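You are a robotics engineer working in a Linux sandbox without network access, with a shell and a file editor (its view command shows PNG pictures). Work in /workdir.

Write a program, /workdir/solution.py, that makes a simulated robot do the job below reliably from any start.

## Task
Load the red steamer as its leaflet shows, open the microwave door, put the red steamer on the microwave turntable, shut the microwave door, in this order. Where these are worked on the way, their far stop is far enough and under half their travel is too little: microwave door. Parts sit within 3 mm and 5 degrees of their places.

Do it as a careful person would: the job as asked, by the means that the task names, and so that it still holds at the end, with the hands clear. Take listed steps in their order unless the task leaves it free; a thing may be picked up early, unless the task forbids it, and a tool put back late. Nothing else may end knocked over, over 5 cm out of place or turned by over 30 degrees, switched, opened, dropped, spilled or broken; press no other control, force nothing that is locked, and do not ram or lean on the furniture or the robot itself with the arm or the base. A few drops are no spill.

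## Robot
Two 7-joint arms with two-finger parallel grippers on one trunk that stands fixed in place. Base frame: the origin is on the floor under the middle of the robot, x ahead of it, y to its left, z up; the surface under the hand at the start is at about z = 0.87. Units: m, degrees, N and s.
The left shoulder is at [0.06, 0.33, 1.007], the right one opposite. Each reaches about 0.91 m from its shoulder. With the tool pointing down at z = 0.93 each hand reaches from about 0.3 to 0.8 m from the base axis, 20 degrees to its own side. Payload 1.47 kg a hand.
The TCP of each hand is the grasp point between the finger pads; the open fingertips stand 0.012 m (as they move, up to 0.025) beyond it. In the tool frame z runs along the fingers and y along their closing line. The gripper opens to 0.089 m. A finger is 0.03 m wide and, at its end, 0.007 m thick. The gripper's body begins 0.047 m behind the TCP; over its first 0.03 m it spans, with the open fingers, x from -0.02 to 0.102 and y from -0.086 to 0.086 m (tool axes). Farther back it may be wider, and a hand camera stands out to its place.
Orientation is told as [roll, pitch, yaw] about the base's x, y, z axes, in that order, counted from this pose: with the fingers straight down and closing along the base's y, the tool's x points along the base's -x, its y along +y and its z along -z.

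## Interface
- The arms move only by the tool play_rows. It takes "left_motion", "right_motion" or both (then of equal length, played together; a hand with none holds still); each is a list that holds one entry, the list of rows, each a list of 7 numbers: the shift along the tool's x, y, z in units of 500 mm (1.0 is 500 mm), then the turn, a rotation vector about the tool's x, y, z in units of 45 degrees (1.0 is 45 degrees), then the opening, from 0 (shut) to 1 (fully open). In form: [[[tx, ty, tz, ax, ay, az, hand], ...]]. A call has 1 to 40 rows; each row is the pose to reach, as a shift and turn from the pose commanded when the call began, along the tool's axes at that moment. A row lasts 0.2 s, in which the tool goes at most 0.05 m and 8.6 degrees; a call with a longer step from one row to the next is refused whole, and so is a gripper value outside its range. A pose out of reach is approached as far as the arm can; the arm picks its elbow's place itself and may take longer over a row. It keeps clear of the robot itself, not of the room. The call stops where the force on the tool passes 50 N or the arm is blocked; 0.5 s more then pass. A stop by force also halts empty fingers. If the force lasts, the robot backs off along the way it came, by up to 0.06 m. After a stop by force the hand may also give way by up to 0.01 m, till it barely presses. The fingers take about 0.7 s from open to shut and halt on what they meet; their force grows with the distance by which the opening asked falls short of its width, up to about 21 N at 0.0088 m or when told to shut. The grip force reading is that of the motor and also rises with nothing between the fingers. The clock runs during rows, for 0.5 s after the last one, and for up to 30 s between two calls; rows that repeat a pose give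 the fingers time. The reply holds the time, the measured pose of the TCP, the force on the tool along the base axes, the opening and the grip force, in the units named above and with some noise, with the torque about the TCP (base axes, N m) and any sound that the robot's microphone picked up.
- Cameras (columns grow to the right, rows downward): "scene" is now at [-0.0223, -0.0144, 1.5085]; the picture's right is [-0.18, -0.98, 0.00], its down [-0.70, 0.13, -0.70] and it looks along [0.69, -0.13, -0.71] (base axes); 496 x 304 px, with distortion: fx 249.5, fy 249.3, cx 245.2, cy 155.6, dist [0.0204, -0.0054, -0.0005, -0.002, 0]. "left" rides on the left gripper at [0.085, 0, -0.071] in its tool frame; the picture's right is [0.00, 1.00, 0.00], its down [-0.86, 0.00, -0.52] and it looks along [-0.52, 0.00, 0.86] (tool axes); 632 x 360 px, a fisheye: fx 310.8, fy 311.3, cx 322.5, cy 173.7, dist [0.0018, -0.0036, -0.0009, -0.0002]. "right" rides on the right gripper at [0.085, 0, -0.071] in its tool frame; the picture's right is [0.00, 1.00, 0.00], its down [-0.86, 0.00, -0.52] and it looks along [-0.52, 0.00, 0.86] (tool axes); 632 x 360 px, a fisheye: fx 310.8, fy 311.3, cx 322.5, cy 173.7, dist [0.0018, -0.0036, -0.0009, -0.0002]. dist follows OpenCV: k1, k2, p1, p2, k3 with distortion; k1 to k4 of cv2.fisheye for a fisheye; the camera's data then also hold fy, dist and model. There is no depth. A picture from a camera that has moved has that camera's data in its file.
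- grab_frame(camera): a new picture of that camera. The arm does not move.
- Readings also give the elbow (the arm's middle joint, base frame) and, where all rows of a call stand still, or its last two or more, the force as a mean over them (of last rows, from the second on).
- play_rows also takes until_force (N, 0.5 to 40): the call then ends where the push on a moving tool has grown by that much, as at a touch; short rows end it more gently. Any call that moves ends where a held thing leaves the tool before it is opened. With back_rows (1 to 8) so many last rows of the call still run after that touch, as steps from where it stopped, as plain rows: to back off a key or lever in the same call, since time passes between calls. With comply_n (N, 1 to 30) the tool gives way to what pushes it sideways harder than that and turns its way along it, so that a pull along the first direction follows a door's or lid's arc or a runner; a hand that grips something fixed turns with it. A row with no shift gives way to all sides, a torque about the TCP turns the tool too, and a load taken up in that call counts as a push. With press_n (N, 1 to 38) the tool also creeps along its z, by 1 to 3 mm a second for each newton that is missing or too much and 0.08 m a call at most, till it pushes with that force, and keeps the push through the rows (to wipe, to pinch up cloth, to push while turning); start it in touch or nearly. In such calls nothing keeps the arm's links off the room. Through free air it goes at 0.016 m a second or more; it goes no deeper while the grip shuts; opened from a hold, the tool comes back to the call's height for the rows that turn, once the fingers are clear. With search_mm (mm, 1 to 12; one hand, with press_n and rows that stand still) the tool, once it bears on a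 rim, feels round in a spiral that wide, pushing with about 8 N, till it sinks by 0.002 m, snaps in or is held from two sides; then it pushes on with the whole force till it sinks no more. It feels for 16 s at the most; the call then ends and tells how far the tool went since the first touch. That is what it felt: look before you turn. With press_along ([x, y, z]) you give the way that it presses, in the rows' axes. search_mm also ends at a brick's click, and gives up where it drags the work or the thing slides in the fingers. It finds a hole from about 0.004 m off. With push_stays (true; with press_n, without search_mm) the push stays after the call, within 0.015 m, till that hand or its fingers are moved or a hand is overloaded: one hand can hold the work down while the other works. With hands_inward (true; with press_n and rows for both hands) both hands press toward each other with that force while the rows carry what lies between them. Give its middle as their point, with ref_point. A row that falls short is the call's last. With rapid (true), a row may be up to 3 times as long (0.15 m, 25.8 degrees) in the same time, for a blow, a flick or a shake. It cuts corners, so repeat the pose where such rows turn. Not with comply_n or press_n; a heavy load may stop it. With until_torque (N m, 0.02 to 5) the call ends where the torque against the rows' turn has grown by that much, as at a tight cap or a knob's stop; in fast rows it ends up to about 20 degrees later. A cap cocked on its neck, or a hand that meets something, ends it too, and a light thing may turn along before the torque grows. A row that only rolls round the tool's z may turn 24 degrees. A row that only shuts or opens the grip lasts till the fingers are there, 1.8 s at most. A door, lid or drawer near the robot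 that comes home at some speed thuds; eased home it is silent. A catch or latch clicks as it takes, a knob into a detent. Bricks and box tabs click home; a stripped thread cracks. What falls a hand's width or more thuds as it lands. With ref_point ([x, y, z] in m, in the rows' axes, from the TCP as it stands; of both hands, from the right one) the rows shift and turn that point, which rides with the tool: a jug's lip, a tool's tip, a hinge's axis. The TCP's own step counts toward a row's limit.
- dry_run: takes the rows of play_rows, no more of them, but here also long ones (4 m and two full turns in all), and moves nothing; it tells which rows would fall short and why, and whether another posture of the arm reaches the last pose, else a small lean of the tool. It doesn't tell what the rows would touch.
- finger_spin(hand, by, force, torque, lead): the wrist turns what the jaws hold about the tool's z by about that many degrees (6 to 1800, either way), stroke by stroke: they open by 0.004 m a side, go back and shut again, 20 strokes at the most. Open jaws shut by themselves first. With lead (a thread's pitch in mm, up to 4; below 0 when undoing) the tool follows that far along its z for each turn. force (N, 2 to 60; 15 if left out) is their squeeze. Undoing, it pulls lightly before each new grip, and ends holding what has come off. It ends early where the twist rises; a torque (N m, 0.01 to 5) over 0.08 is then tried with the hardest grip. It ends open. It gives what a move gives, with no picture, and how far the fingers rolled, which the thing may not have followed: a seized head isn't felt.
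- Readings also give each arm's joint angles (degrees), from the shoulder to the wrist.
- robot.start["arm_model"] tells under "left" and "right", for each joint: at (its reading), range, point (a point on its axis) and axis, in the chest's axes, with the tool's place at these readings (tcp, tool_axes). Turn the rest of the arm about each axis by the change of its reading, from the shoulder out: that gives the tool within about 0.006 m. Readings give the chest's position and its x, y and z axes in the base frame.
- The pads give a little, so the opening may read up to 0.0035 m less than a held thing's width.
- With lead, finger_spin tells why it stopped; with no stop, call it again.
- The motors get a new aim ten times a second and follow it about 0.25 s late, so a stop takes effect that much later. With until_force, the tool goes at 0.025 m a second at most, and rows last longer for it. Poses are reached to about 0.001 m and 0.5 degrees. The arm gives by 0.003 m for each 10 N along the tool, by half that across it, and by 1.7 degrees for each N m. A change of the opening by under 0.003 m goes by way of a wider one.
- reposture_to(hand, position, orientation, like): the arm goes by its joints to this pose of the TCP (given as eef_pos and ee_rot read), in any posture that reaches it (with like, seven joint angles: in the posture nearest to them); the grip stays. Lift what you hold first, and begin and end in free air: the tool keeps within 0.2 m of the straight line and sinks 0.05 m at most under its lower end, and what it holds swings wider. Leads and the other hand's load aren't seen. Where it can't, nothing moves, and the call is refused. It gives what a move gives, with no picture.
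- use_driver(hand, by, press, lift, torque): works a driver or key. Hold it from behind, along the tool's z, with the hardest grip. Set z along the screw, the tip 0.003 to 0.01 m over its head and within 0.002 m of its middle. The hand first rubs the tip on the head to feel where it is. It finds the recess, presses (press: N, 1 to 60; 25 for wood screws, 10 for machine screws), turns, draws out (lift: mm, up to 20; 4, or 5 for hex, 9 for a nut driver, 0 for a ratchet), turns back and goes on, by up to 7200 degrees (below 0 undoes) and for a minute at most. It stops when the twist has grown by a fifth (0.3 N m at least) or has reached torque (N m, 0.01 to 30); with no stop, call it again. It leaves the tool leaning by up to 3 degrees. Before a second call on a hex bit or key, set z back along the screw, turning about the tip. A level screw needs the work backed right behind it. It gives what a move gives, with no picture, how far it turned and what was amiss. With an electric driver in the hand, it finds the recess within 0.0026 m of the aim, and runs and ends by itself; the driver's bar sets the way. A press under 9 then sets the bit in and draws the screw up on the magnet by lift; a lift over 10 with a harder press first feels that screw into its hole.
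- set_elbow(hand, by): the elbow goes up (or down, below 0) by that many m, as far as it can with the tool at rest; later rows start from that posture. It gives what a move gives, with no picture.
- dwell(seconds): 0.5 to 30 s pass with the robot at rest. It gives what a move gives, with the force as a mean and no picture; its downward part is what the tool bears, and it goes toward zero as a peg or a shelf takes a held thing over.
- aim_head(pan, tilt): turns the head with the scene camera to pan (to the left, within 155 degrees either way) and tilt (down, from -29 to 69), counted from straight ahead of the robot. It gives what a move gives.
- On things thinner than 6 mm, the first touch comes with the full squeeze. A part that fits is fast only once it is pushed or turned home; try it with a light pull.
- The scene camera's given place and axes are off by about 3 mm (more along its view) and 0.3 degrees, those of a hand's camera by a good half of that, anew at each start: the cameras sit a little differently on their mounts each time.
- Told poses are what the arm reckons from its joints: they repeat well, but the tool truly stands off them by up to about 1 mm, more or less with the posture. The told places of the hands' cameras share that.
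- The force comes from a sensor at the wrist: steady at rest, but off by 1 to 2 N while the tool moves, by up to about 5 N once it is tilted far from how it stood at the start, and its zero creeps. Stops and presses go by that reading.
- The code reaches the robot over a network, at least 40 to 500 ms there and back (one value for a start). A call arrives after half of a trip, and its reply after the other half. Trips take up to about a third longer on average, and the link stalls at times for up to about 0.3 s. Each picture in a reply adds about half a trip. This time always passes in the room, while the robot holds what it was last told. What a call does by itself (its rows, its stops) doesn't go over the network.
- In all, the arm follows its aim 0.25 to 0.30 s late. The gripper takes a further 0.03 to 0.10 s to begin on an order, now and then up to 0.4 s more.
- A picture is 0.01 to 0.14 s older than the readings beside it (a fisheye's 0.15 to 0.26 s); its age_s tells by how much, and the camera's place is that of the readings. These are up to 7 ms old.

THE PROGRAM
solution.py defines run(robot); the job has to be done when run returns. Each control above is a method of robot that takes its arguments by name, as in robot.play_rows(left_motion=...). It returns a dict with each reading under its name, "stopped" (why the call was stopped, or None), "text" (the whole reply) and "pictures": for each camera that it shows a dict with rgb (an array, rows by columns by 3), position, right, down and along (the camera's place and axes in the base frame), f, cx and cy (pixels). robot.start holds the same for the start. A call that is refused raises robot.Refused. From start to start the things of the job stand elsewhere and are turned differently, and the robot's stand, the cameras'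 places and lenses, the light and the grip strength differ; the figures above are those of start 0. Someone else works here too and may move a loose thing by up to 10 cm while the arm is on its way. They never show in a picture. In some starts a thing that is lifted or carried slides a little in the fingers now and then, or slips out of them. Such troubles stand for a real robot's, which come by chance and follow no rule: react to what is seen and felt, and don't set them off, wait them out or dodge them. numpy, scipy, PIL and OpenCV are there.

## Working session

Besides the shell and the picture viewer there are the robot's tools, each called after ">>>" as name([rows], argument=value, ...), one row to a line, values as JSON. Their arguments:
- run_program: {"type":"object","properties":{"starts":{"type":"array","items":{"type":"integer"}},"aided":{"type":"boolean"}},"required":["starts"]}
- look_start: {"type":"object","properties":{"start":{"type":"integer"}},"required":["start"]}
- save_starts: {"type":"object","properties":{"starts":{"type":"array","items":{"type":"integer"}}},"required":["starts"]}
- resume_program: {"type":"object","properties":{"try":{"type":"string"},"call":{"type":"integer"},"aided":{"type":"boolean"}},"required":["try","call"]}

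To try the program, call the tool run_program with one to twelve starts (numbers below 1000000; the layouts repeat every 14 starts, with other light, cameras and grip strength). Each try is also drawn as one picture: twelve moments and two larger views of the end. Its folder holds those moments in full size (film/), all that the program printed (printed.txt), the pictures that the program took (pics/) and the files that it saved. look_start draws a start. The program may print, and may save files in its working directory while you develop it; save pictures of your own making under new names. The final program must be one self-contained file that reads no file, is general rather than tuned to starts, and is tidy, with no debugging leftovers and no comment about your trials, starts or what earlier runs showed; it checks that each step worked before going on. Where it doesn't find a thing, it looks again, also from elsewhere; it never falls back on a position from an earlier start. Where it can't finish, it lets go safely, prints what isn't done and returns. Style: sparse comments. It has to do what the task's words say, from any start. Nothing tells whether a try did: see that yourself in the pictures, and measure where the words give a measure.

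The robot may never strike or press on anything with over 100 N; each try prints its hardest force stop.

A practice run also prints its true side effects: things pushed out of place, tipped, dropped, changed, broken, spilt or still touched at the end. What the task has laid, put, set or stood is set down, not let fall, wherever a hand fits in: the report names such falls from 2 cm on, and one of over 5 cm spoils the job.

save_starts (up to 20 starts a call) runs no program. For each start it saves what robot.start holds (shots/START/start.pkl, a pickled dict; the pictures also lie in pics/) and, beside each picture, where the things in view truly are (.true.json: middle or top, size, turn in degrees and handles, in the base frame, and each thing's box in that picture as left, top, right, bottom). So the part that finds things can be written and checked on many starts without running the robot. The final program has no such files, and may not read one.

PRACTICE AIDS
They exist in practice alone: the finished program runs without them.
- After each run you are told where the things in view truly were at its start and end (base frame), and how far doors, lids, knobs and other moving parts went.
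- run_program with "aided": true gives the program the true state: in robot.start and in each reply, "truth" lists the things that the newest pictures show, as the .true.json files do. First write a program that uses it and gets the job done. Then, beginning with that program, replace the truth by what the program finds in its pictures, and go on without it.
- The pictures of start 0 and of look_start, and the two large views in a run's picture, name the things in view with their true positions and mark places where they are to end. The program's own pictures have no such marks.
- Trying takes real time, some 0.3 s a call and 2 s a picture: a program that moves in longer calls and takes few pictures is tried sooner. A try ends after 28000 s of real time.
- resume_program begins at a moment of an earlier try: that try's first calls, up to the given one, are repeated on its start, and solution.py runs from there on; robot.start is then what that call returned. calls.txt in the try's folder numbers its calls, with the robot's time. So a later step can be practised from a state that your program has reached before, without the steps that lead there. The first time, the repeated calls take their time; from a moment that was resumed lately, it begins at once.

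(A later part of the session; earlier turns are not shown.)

>>> run_program(starts=[2,5,6,8,11,13,12,3], aided=true)

```text
start 2: the program ran to its end; ended at 839 s after 493 calls; force stops 0; side effects: none; picture: runs/025_start2/film.png
truly, at the start (base frame, m): red steamer middle [0.347, -0.366, 0.885], turned -93.0 degrees; green steamer basket middle [0.368, -0.577, 0.899], turned 89.0 degrees; corn piece middle [0.737, -0.47, 0.886], turned -96.0 degrees; corn piece middle [0.748, -0.238, 0.886], turned -134.0 degrees; corn piece middle [0.615, -0.356, 0.89], turned -90.0 degrees; corn piece middle [0.615, -0.417, 0.89], turned -90.0 degrees; white steamer basket middle [0.347, -0.731, 0.899], turned -91.0 degrees; dumpling middle [0.527, -0.239, 0.889], turned 55.0 degrees; dumpling middle [0.739, -0.321, 0.885], turned -131.0 degrees; dumpling middle [0.555, -0.356, 0.889], turned -90.0 degrees; dumpling middle [0.555, -0.417, 0.889], turned -90.0 degrees; red steamer lid middle [0.345, -0.901, 0.888], turned -91.0 degrees; white vent plug middle [0.489, -0.177, 0.883], turned 132.0 degrees; microwave door middle [0.638, 0.154, 1.039], turned to 0.0 degrees (shut 0.0, open 100.0); microwave turntable top [0.792, 0.157, 0.948], turned -90.0 degrees; one key middle [0.615, -0.066, 1.076], slid to -0.0 (shut 0.0, open 0.001)
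truly, at the end (base frame, m): red steamer middle [0.297, -0.289, 0.885], turned 180.0 degrees; green steamer basket middle [0.298, -0.31, 0.919], turned 90.0 degrees; corn piece middle [0.332, -0.277, 0.92], turned -35.0 degrees; corn piece middle [0.266, -0.342, 0.92], turned -45.0 degrees; corn piece middle [0.331, -0.343, 0.92], turned -167.0 degrees; white steamer basket middle [0.299, -0.31, 0.963], turned 0.0 degrees; dumpling middle [0.331, -0.341, 0.963], turned -5.0 degrees; dumpling middle [0.264, -0.342, 0.963], turned -59.0 degrees; dumpling middle [0.266, -0.275, 0.963], turned 179.0 degrees; red steamer lid middle [0.298, -0.309, 0.996], turned 0.0 degrees; white vent plug middle [0.298, -0.309, 1.011], turned 117.0 degrees; microwave door middle [0.577, 0.163, 1.039], turned to 18.0 degrees (shut 0.0, open 100.0); microwave turntable top [0.792, 0.157, 0.948], turned -90.0 degrees; seven key middle [0.615, -0.066, 1.035], slid to -0.0 (shut 0.0, open 0.001); timer key middle [0.615, -0.066, 1.014], slid to -0.0 (shut 0.0, open 0.001); four key middle [0.615, -0.066, 1.056], slid to -0.0 (shut 0.0, open 0.001)
truly, parts that move: microwave door turns from 0 (shut) to 100 (open) degrees: 0 at the start, 0 to 18 on the way, 18 at the end; one key slides from 0 (shut) to 1 (open) mm: -0 at the start, -0 to -0 on the way, -0 at the end; reheat key slides from 0 (shut) to 1 (open) mm: -0 at the start, -0 to -0 on the way, -0 at the end; hot drink key slides from 0 (shut) to 1 (open) mm: -0 at the start, -0 to -0 on the way, -0 at the end; power level key slides from 0 (shut) to 1 (open) mm: -0 at the start, -0 to -0 on the way, -0 at the end; eight key slides from 0 (shut) to 1 (open) mm: -0 at the start, -0 to -0 on the way, -0 at the end; oats key slides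 from 0 (shut) to 1 (open) mm: -0 at the start, -0 to -0 on the way, -0 at the end; steam veg key slides from 0 (shut) to 1 (open) mm: -0 at the start, -0 to -0 on the way, -0 at the end
Stopped: the right arm finds no way to [ 0.33 -0.6   1.2 ]. Not done: open the door, put the steamer on the turntable, shut the door.

start 5: the program ran to its end; ended at 1172 s after 574 calls; force stops 0; side effects: none; picture: runs/025_start5/film.png
truly, at the start (base frame, m): red steamer middle [0.327, -0.304, 0.885], turned -93.0 degrees; green steamer basket middle [0.304, -0.481, 0.899], turned -91.0 degrees; corn piece middle [0.487, -0.293, 0.89], turned 25.0 degrees; corn piece middle [0.635, -0.141, 0.89], turned 150.0 degrees; corn piece middle [0.753, -0.215, 0.886], turned -157.0 degrees; corn piece middle [0.634, -0.321, 0.89], turned 17.0 degrees; white steamer basket middle [0.301, -0.651, 0.899], turned -91.0 degrees; dumpling middle [0.555, -0.134, 0.889], turned -90.0 degrees; dumpling middle [0.555, -0.195, 0.889], turned -90.0 degrees; dumpling middle [0.623, -0.228, 0.889], turned 165.0 degrees; dumpling middle [0.737, -0.301, 0.885], turned 14.0 degrees; red steamer lid middle [0.298, -0.821, 0.888], turned -91.0 degrees; white vent plug middle [0.474, -0.193, 0.887], turned 27.0 degrees; microwave door middle [0.638, 0.254, 1.039], turned to 0.0 degrees (shut 0.0, open 100.0); power level key middle [0.615, 0.02, 1.096], slid to -0.0 (shut 0.0, open 0.001); one key middle [0.615, 0.034, 1.076], slid to -0.0 (shut 0.0, open 0.001)
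truly, at the end (base frame, m): red steamer middle [0.768, 0.254, 0.963], turned -77.0 degrees; green steamer basket middle [0.789, 0.259, 0.997], turned 13.0 degrees; white steamer basket middle [0.79, 0.26, 1.041], turned 103.0 degrees; red steamer lid middle [0.79, 0.26, 1.074], turned 103.0 degrees; white vent plug middle [0.79, 0.26, 1.089], turned 145.0 degrees; microwave door middle [0.638, 0.254, 1.039], turned to 0.0 degrees (shut 0.0, open 100.0); long steamer tray middle [0.301, -0.651, 0.876], turned -91.0 degrees; mug middle [0.545, -0.58, 0.917], turned 160.0 degrees; mug middle [0.53, -0.44, 0.917], turned -125.0 degrees; cereal bowl middle [0.565, -0.75, 0.904], turned -90.0 degrees; mug middle [0.694, 0.069, 1.465], turned -92.0 degrees
truly, parts that move: microwave door turns from 0 (shut) to 100 (open) degrees: 0 at the start, 0 to 99.2 on the way, 0 at the end; power level key slides from 0 (shut) to 1 (open) mm: -0 at the start, -0 to -0 on the way, -0 at the end; one key slides from 0 (shut) to 1 (open) mm: -0 at the start, -0 to -0 on the way, -0 at the end; reheat key slides from 0 (shut) to 1 (open) mm: -0 at the start, -0 to -0 on the way, -0 at the end; hot drink key slides from 0 (shut) to 1 (open) mm: -0 at the start, -0 to -0 on the way, -0 at the end; four key slides from 0 (shut) to 1 (open) mm: -0 at the start, -0 to -0 on the way, -0 at the end; nine key slides from 0 (shut) to 1 (open) mm: -0 at the start, -0 to -0 on the way, -0 at the end; six key slides from 0 (shut) to 1 (open) mm: -0 at the start, -0 to -0 on the way, -0 at the end
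Done.

start 6: the program ran to its end; ended at 997 s after 560 calls; force stops 0; side effects: none; picture: runs/025_start6/film.png
truly, at the start (base frame, m): red steamer middle [0.321, -0.249, 0.885], turned -91.0 degrees; green steamer basket middle [0.303, -0.44, 0.899], turned -86.0 degrees; corn piece middle [0.493, -0.123, 0.89], turned 126.0 degrees; corn piece middle [0.743, -0.26, 0.886], turned 169.0 degrees; corn piece middle [0.495, -0.322, 0.89], turned 12.0 degrees; corn piece middle [0.615, -0.317, 0.89], turned -90.0 degrees; white steamer basket middle [0.299, -0.598, 0.899], turned 93.0 degrees; dumpling middle [0.555, -0.133, 0.889], turned -90.0 degrees; dumpling middle [0.705, -0.187, 0.885], turned -10.0 degrees; dumpling middle [0.575, -0.222, 0.889], turned 18.0 degrees; dumpling middle [0.555, -0.316, 0.889], turned -90.0 degrees; red steamer lid middle [0.323, -0.78, 0.888], turned -86.0 degrees; white vent plug middle [0.63, -0.142, 0.887], turned -48.0 degrees; microwave door middle [0.638, 0.254, 1.039], turned to 0.0 degrees (shut 0.0, open 100.0); microwave turntable top [0.792, 0.257, 0.948], turned -90.0 degrees; power level key middle [0.615, 0.02, 1.096], slid to -0.0 (shut 0.0, open 0.001)
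truly, at the end (base frame, m): red steamer middle [0.294, -0.19, 0.885], turned -179.0 degrees; green steamer basket middle [0.295, -0.212, 0.919], turned -89.0 degrees; corn piece middle [0.262, -0.245, 0.92], turned 143.0 degrees; corn piece middle [0.261, -0.18, 0.92], turned -56.0 degrees; corn piece middle [0.327, -0.178, 0.92], turned -13.0 degrees; corn piece middle [0.328, -0.243, 0.92], turned -134.0 degrees; white steamer basket middle [0.294, -0.211, 0.963], turned -179.0 degrees; dumpling middle [0.327, -0.243, 0.963], turned -149.0 degrees; dumpling middle [0.26, -0.179, 0.963], turned 112.0 degrees; dumpling middle [0.326, -0.177, 0.963], turned 49.0 degrees; dumpling middle [0.26, -0.245, 0.963], turned -89.0 degrees; red steamer lid middle [0.322, -0.78, 0.888], turned -87.0 degrees; white vent plug middle [0.63, -0.142, 0.887], turned -48.0 degrees; microwave door middle [0.638, 0.254, 1.039], turned to 0.0 degrees (shut 0.0, open 100.0); microwave turntable top [0.792, 0.257, 0.948], turned -90.0 degrees; long steamer tray middle [0.313, -0.61, 0.876], turned -86.0 degrees
truly, parts that move: microwave door turns from 0 (shut) to 100 (open) degrees: 0 at the start, 0 to 0 on the way, 0 at the end; power level key slides from 0 (shut) to 1 (open) mm: -0 at the start, -0 to -0 on the way, -0 at the end; reheat key slides from 0 (shut) to 1 (open) mm: -0 at the start, -0 to -0 on the way, -0 at the end; hot drink key slides from 0 (shut) to 1 (open) mm: -0 at the start, -0 to -0 on the way, -0 at the end; one key slides from 0 (shut) to 1 (open) mm: -0 at the start, -0 to -0 on the way, -0 at the end; nine key slides from 0 (shut) to 1 (open) mm: -0 at the start, -0 to -0 on the way, -0 at the end; oats key slides from 0 (shut) to 1 (open) mm: -0 at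 the start, -0 to -0 on the way, -0 at the end
Stopped: the lid doesn't sit on the stack. Not done: put the lid on, push the vent plug in, open the door, put the steamer on the turntable, shut the door.

start 8: the program ran to its end; ended at 906 s after 552 calls; force stops 0; side effects: none; picture: runs/025_start8/film.png
truly, at the start (base frame, m): red steamer middle [0.334, -0.265, 0.885], turned -87.0 degrees; green steamer basket middle [0.292, -0.451, 0.899], turned -89.0 degrees; corn piece middle [0.492, -0.289, 0.89], turned 131.0 degrees; corn piece middle [0.73, -0.106, 0.886], turned 37.0 degrees; corn piece middle [0.636, -0.323, 0.89], turned -150.0 degrees; corn piece middle [0.75, -0.309, 0.886], turned 67.0 degrees; white steamer basket middle [0.295, -0.621, 0.899], turned -89.0 degrees; dumpling middle [0.555, -0.133, 0.889], turned -90.0 degrees; dumpling middle [0.555, -0.194, 0.889], turned -90.0 degrees; dumpling middle [0.718, -0.188, 0.885], turned -55.0 degrees; dumpling middle [0.555, -0.316, 0.889], turned -90.0 degrees; red steamer lid middle [0.298, -0.791, 0.888], turned -89.0 degrees; white vent plug middle [0.515, -0.083, 0.883], turned -113.0 degrees; microwave door middle [0.638, 0.254, 1.039], turned to 0.0 degrees (shut 0.0, open 100.0); power level key middle [0.615, 0.02, 1.096], slid to -0.0 (shut 0.0, open 0.001); one key middle [0.615, 0.034, 1.076], slid to -0.0 (shut 0.0, open 0.001)
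truly, at the end (base frame, m): red steamer middle [0.297, -0.19, 0.885], turned 180.0 degrees; green steamer basket middle [0.297, -0.211, 0.919], turned -90.0 degrees; corn piece middle [0.263, -0.245, 0.92], turned 175.0 degrees; corn piece middle [0.329, -0.244, 0.92], turned -38.0 degrees; corn piece middle [0.33, -0.179, 0.92], turned -106.0 degrees; corn piece middle [0.264, -0.179, 0.92], turned -159.0 degrees; white steamer basket middle [0.297, -0.211, 0.963], turned 0.0 degrees; dumpling middle [0.264, -0.177, 0.963], turned -150.0 degrees; dumpling middle [0.329, -0.243, 0.963], turned -150.0 degrees; dumpling middle [0.331, -0.179, 0.963], turned -27.0 degrees; dumpling middle [0.263, -0.244, 0.963], turned -42.0 degrees; red steamer lid middle [0.299, -0.792, 0.888], turned -88.0 degrees; white vent plug middle [0.515, -0.083, 0.883], turned -113.0 degrees; microwave door middle [0.638, 0.254, 1.039], turned to 0.0 degrees (shut 0.0, open 100.0); long steamer tray middle [0.295, -0.621, 0.876], turned -89.0 degrees; mug middle [0.545, -0.58, 0.917], turned 160.0 degrees
truly, parts that move: microwave door turns from 0 (shut) to 100 (open) degrees: 0 at the start, 0 to 0 on the way, 0 at the end; power level key slides from 0 (shut) to 1 (open) mm: -0 at the start, -0 to -0 on the way, -0 at the end; one key slides from 0 (shut) to 1 (open) mm: -0 at the start, -0 to -0 on the way, -0 at the end; reheat key slides from 0 (shut) to 1 (open) mm: -0 at the start, -0 to -0 on the way, -0 at the end; hot drink key slides from 0 (shut) to 1 (open) mm: -0 at the start, -0 to -0 on the way, -0 at the end; four key slides from 0 (shut) to 1 (open) mm: -0 at the start, -0 to -0 on the way, -0 at the end; nine key slides from 0 (shut) to 1 (open) mm: -0 at the start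, -0 to -0 on the way, -0 at the end; eight key slides from 0 (shut) to 1 (open) mm: -0 at the start, -0 to -0 on the way, -0 at the end
Stopped: the lid doesn't sit on the stack. Not done: put the lid on, push the vent plug in, open the door, put the steamer on the turntable, shut the door.

start 11: the program ran to its end; ended at 1056 s after 601 calls; force stops 1, the hardest at 80 N; side effects: none; picture: runs/025_start11/film.png
truly, at the start (base frame, m): red steamer middle [0.328, -0.375, 0.885], turned -101.0 degrees; green steamer basket middle [0.311, -0.569, 0.899], turned -86.0 degrees; corn piece middle [0.569, -0.172, 0.886], turned 159.0 degrees; corn piece middle [0.631, -0.22, 0.89], turned 6.0 degrees; corn piece middle [0.756, -0.309, 0.886], turned -92.0 degrees; corn piece middle [0.615, -0.417, 0.89], turned -90.0 degrees; white steamer basket middle [0.323, -0.738, 0.899], turned -86.0 degrees; dumpling middle [0.505, -0.257, 0.889], turned 162.0 degrees; dumpling middle [0.613, -0.306, 0.889], turned -119.0 degrees; dumpling middle [0.513, -0.36, 0.889], turned -30.0 degrees; dumpling middle [0.555, -0.416, 0.889], turned -90.0 degrees; red steamer lid middle [0.335, -0.908, 0.888], turned -86.0 degrees; white vent plug middle [0.723, -0.453, 0.883], turned 70.0 degrees; microwave door middle [0.638, 0.154, 1.039], turned to 0.0 degrees (shut 0.0, open 100.0); microwave turntable top [0.792, 0.157, 0.948], turned -90.0 degrees; power level key middle [0.615, -0.08, 1.096], slid to -0.0 (shut 0.0, open 0.001)
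truly, at the end (base frame, m): red steamer middle [0.296, -0.291, 0.885], turned -180.0 degrees; green steamer basket middle [0.297, -0.312, 0.919], turned 0.0 degrees; corn piece middle [0.33, -0.344, 0.92], turned 129.0 degrees; corn piece middle [0.264, -0.345, 0.92], turned 81.0 degrees; corn piece middle [0.264, -0.278, 0.92], turned -135.0 degrees; white steamer basket middle [0.297, -0.311, 0.963], turned 0.0 degrees; dumpling middle [0.265, -0.345, 0.963], turned -168.0 degrees; dumpling middle [0.265, -0.278, 0.963], turned -164.0 degrees; dumpling middle [0.331, -0.344, 0.963], turned -74.0 degrees; dumpling middle [0.331, -0.277, 0.963], turned 0.0 degrees; red steamer lid middle [0.341, -0.907, 0.888], turned -85.0 degrees; white vent plug middle [0.723, -0.453, 0.883], turned 70.0 degrees; microwave door middle [0.638, 0.154, 1.039], turned to 0.0 degrees (shut 0.0, open 100.0); microwave turntable top [0.793, 0.157, 0.948], turned -90.0 degrees; long steamer tray middle [0.323, -0.738, 0.876], turned -86.0 degrees; mug middle [0.53, -0.54, 0.917], turned -125.0 degrees
truly, parts that move: microwave door turns from 0 (shut) to 100 (open) degrees: 0 at the start, 0 to 0 on the way, 0 at the end; power level key slides from 0 (shut) to 1 (open) mm: -0 at the start, -0 to -0 on the way, -0 at the end; hot drink key slides from 0 (shut) to 1 (open) mm: -0 at the start, -0 to -0 on the way, -0 at the end; reheat key slides from 0 (shut) to 1 (open) mm: -0 at the start, -0 to -0 on the way, -0 at the end; one key slides from 0 (shut) to 1 (open) mm: -0 at the start, -0 to -0 on the way, -0 at the end; eight key slides from 0 (shut) to 1 (open) mm: -0 at the start, -0 to -0 on the way, -0 at the end; oats key slides from 0 (shut) to 1 (open) mm: -0 at the start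, -0 to -0 on the way, -0 at the end; steam veg key slides from 0 (shut) to 1 (open) mm: -0 at the start, -0 to -0 on the way, -0 at the end
Stopped: the lid doesn't sit on the stack. Not done: put the lid on, push the vent plug in, open the door, put the steamer on the turntable, shut the door.

start 13: the program ran to its end; ended at 691 s after 434 calls; force stops 0; side effects: none; picture: runs/025_start13/film.png
truly, at the start (base frame, m): red steamer middle [0.315, -0.273, 0.885], turned -75.0 degrees; green steamer basket middle [0.323, -0.488, 0.899], turned -93.0 degrees; corn piece middle [0.714, -0.168, 0.886], turned -38.0 degrees; corn piece middle [0.595, -0.183, 0.89], turned -39.0 degrees; corn piece middle [0.615, -0.256, 0.89], turned -90.0 degrees; corn piece middle [0.615, -0.317, 0.89], turned -90.0 degrees; white steamer basket middle [0.313, -0.658, 0.899], turned -93.0 degrees; dumpling middle [0.509, -0.186, 0.889], turned 114.0 degrees; dumpling middle [0.738, -0.369, 0.885], turned 132.0 degrees; dumpling middle [0.765, -0.241, 0.885], turned 123.0 degrees; dumpling middle [0.555, -0.317, 0.889], turned -90.0 degrees; red steamer lid middle [0.302, -0.828, 0.888], turned -93.0 degrees; white vent plug middle [0.527, -0.256, 0.887], turned -101.0 degrees; microwave door middle [0.638, 0.254, 1.039], turned to 0.0 degrees (shut 0.0, open 100.0); power level key middle [0.615, 0.02, 1.096], slid to -0.0 (shut 0.0, open 0.001); one key middle [0.615, 0.034, 1.076], slid to -0.0 (shut 0.0, open 0.001)
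truly, at the end (base frame, m): red steamer middle [0.294, -0.191, 0.885], turned -180.0 degrees; green steamer basket middle [0.295, -0.212, 0.919], turned -90.0 degrees; corn piece middle [0.328, -0.245, 0.92], turned -98.0 degrees; corn piece middle [0.328, -0.179, 0.92], turned -9.0 degrees; corn piece middle [0.261, -0.246, 0.92], turned -76.0 degrees; corn piece middle [0.262, -0.179, 0.92], turned -135.0 degrees; white steamer basket middle [0.295, -0.212, 0.963], turned 0.0 degrees; dumpling middle [0.328, -0.244, 0.963], turned 55.0 degrees; dumpling middle [0.327, -0.179, 0.963], turned -167.0 degrees; dumpling middle [0.495, -0.155, 0.889], turned -33.0 degrees; dumpling middle [0.262, -0.246, 0.963], turned -91.0 degrees; red steamer lid middle [0.302, -0.828, 0.888], turned -93.0 degrees; white vent plug middle [0.527, -0.256, 0.887], turned -101.0 degrees; microwave door middle [0.638, 0.254, 1.039], turned to 0.0 degrees (shut 0.0, open 100.0); long steamer tray middle [0.313, -0.658, 0.876], turned -93.0 degrees; mug middle [0.545, -0.58, 0.917], turned 160.0 degrees
truly, parts that move: microwave door turns from 0 (shut) to 100 (open) degrees: 0 at the start, 0 to 0 on the way, 0 at the end; power level key slides from 0 (shut) to 1 (open) mm: -0 at the start, -0 to -0 on the way, -0 at the end; one key slides from 0 (shut) to 1 (open) mm: -0 at the start, -0 to -0 on the way, -0 at the end; reheat key slides from 0 (shut) to 1 (open) mm: -0 at the start, -0 to -0 on the way, -0 at the end; hot drink key slides from 0 (shut) to 1 (open) mm: -0 at the start, -0 to -0 on the way, -0 at the end; four key slides from 0 (shut) to 1 (open) mm: -0 at the start, -0 to -0 on the way, -0 at the end; nine key slides from 0 (shut) to 1 (open) mm: -0 at the start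, -0 to -0 on the way, -0 at the end; eight key slides from 0 (shut) to 1 (open) mm: -0 at the start, -0 to -0 on the way, -0 at the end
Stopped: no dumpling is found. Not done: put the dumplings in, put the lid on, push the vent plug in, open the door, put the steamer on the turntable, shut the door.

start 12: the program ran to its end; ended at 866 s after 533 calls; force stops 0; side effects: none; picture: runs/025_start12/film.png
truly, at the start (base frame, m): red steamer middle [0.314, -0.352, 0.885], turned -99.0 degrees; green steamer basket middle [0.302, -0.559, 0.899], turned -88.0 degrees; corn piece middle [0.707, -0.322, 0.886], turned -38.0 degrees; corn piece middle [0.615, -0.295, 0.89], turned -90.0 degrees; corn piece middle [0.615, -0.356, 0.89], turned -90.0 degrees; corn piece middle [0.615, -0.417, 0.89], turned -90.0 degrees; white steamer basket middle [0.308, -0.729, 0.899], turned -88.0 degrees; dumpling middle [0.555, -0.234, 0.889], turned -90.0 degrees; dumpling middle [0.722, -0.428, 0.885], turned 91.0 degrees; dumpling middle [0.555, -0.356, 0.889], turned -90.0 degrees; dumpling middle [0.555, -0.417, 0.889], turned -90.0 degrees; red steamer lid middle [0.315, -0.899, 0.888], turned -88.0 degrees; white vent plug middle [0.43, -0.336, 0.883], turned 72.0 degrees; microwave door middle [0.638, 0.154, 1.039], turned to 0.0 degrees (shut 0.0, open 100.0); power level key middle [0.615, -0.08, 1.096], slid to -0.0 (shut 0.0, open 0.001); one key middle [0.615, -0.066, 1.076], slid to -0.0 (shut 0.0, open 0.001)
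truly, at the end (base frame, m): red steamer middle [0.293, -0.292, 0.885], turned -180.0 degrees; green steamer basket middle [0.292, -0.313, 0.919], turned 0.0 degrees; corn piece middle [0.325, -0.28, 0.92], turned 9.0 degrees; corn piece middle [0.325, -0.346, 0.92], turned -105.0 degrees; corn piece middle [0.26, -0.346, 0.92], turned -75.0 degrees; corn piece middle [0.259, -0.28, 0.92], turned -135.0 degrees; white steamer basket middle [0.291, -0.313, 0.963], turned 0.0 degrees; dumpling middle [0.258, -0.347, 0.963], turned -59.0 degrees; dumpling middle [0.259, -0.28, 0.963], turned -118.0 degrees; dumpling middle [0.323, -0.345, 0.963], turned -135.0 degrees; dumpling middle [0.323, -0.281, 0.963], turned 0.0 degrees; red steamer lid middle [0.32, -0.895, 0.888], turned -83.0 degrees; white vent plug middle [0.43, -0.336, 0.883], turned 72.0 degrees; microwave door middle [0.638, 0.154, 1.039], turned to 0.0 degrees (shut 0.0, open 100.0); long steamer tray middle [0.308, -0.729, 0.876], turned -88.0 degrees; mug middle [0.53, -0.54, 0.917], turned -125.0 degrees
truly, parts that move: microwave door turns from 0 (shut) to 100 (open) degrees: 0 at the start, 0 to 0 on the way, 0 at the end; power level key slides from 0 (shut) to 1 (open) mm: -0 at the start, -0 to -0 on the way, -0 at the end; one key slides from 0 (shut) to 1 (open) mm: -0 at the start, -0 to -0 on the way, -0 at the end; reheat key slides from 0 (shut) to 1 (open) mm: -0 at the start, -0 to -0 on the way, -0 at the end; hot drink key slides from 0 (shut) to 1 (open) mm: -0 at the start, -0 to -0 on the way, -0 at the end; four key slides from 0 (shut) to 1 (open) mm: -0 at the start, -0 to -0 on the way, -0 at the end; eight key slides from 0 (shut) to 1 (open) mm: -0 at the start, -0 to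 -0 on the way, -0 at the end; seven key slides from 0 (shut) to 1 (open) mm: -0 at the start, -0 to -0 on the way, -0 at the end
Stopped: the lid doesn't sit on the stack. Not done: put the lid on, push the vent plug in, open the door, put the steamer on the turntable, shut the door.

start 3: the program ran to its end; ended at 855 s after 529 calls; force stops 0; side effects: none; picture: runs/025_start3/film.png
truly, at the start (base frame, m): red steamer middle [0.298, -0.242, 0.885], turned -90.0 degrees; green steamer basket middle [0.314, -0.483, 0.899], turned -90.0 degrees; corn piece middle [0.611, -0.126, 0.89], turned -94.0 degrees; corn piece middle [0.607, -0.187, 0.89], turned -94.0 degrees; corn piece middle [0.543, -0.209, 0.89], turned -110.0 degrees; corn piece middle [0.702, -0.366, 0.886], turned -165.0 degrees; white steamer basket middle [0.315, -0.653, 0.899], turned -90.0 degrees; dumpling middle [0.551, -0.122, 0.889], turned -94.0 degrees; dumpling middle [0.726, -0.266, 0.885], turned -170.0 degrees; dumpling middle [0.701, -0.167, 0.885], turned 106.0 degrees; dumpling middle [0.601, -0.297, 0.889], turned -41.0 degrees; red steamer lid middle [0.316, -0.823, 0.888], turned -90.0 degrees; white vent plug middle [0.476, -0.112, 0.887], turned 168.0 degrees; microwave door middle [0.638, 0.254, 1.039], turned to 0.0 degrees (shut 0.0, open 100.0); microwave turntable top [0.792, 0.257, 0.948], turned -90.0 degrees; power level key middle [0.615, 0.02, 1.096], slid to -0.0 (shut 0.0, open 0.001)
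truly, at the end (base frame, m): red steamer middle [0.298, -0.191, 0.885], turned -179.0 degrees; green steamer basket middle [0.299, -0.212, 0.919], turned -89.0 degrees; corn piece middle [0.266, -0.179, 0.92], turned -153.0 degrees; corn piece middle [0.334, -0.245, 0.92], turned -168.0 degrees; corn piece middle [0.267, -0.245, 0.92], turned -79.0 degrees; corn piece middle [0.332, -0.178, 0.92], turned -119.0 degrees; white steamer basket middle [0.298, -0.211, 0.963], turned 1.0 degrees; dumpling middle [0.331, -0.178, 0.963], turned -77.0 degrees; dumpling middle [0.265, -0.178, 0.963], turned -33.0 degrees; dumpling middle [0.332, -0.242, 0.963], turned 48.0 degrees; dumpling middle [0.266, -0.244, 0.963], turned 9.0 degrees; red steamer lid middle [0.319, -0.824, 0.888], turned -99.0 degrees; white vent plug middle [0.476, -0.112, 0.887], turned 168.0 degrees; microwave door middle [0.638, 0.254, 1.039], turned to 0.0 degrees (shut 0.0, open 100.0); microwave turntable top [0.792, 0.257, 0.948], turned -90.0 degrees; long steamer tray middle [0.315, -0.653, 0.876], turned -90.0 degrees
truly, parts that move: microwave door turns from 0 (shut) to 100 (open) degrees: 0 at the start, 0 to 0 on the way, 0 at the end; power level key slides from 0 (shut) to 1 (open) mm: -0 at the start, -0 to -0 on the way, -0 at the end; reheat key slides from 0 (shut) to 1 (open) mm: -0 at the start, -0 to -0 on the way, -0 at the end; hot drink key slides from 0 (shut) to 1 (open) mm: -0 at the start, -0 to -0 on the way, -0 at the end; one key slides from 0 (shut) to 1 (open) mm: -0 at the start, -0 to -0 on the way, -0 at the end; nine key slides from 0 (shut) to 1 (open) mm: -0 at the start, -0 to -0 on the way, -0 at the end; steam veg key slides from 0 (shut) to 1 (open)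 mm: -0 at the start, -0 to -0 on the way, -0 at the end; melt key slides from 0 (shut) to 1 (open) mm: -0 at the start, -0 to -0 on the way, -0 at the end
Stopped: the lid doesn't sit on the stack. Not done: put the lid on, push the vent plug in, open the door, put the steamer on the turntable, shut the door.
```

```bash
cd /workdir && wc -l src/*.py && ls dev runs | head -150
```

```text
  375 src/a_arm.py
  293 src/b_vision.py
  718 src/c_task.py
 1386 total
dev:
base.py
build.sh
dbg.py
e1.py
e10.py
e11.py
e12.py
e13.py
e14.py
e15.py
e2.py
e3.py
e4.py
e5.py
e6.py
e7.py
e8.py
e9.py
ed.py
ev.py
fake.py
g.py
lay.py
ld.py
mont.py
moves.py
mv.py
putchk.py
rp.py
sim.py
slide.py
story.py
t.py
t2.py
t3.py
t4.py
t5.py
tr.py
v
ver
vis.py
vt.py
wrap.py

runs:
002_start0
003_start1
004_start1
005_start1
006_start1
007_start1
008_start1
009_start1
010_start1
011_start1
012_start1
013_start1
014_start1
015_start1
016_start1
017_start1
019_start2
019_start7
020_start10
020_start12
020_start14
020_start3
020_start4
020_start9
021_start1
021_start10
021_start12
021_start14
021_start3
021_start4
021_start7
021_start9
022_start1
022_start12
022_start9
023_start1
023_start12
023_start14
023_start3
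024_start1
024_start12
024_start3
025_start11
025_start12
025_start13
025_start2
025_start3
025_start5
025_start6
025_start8
```

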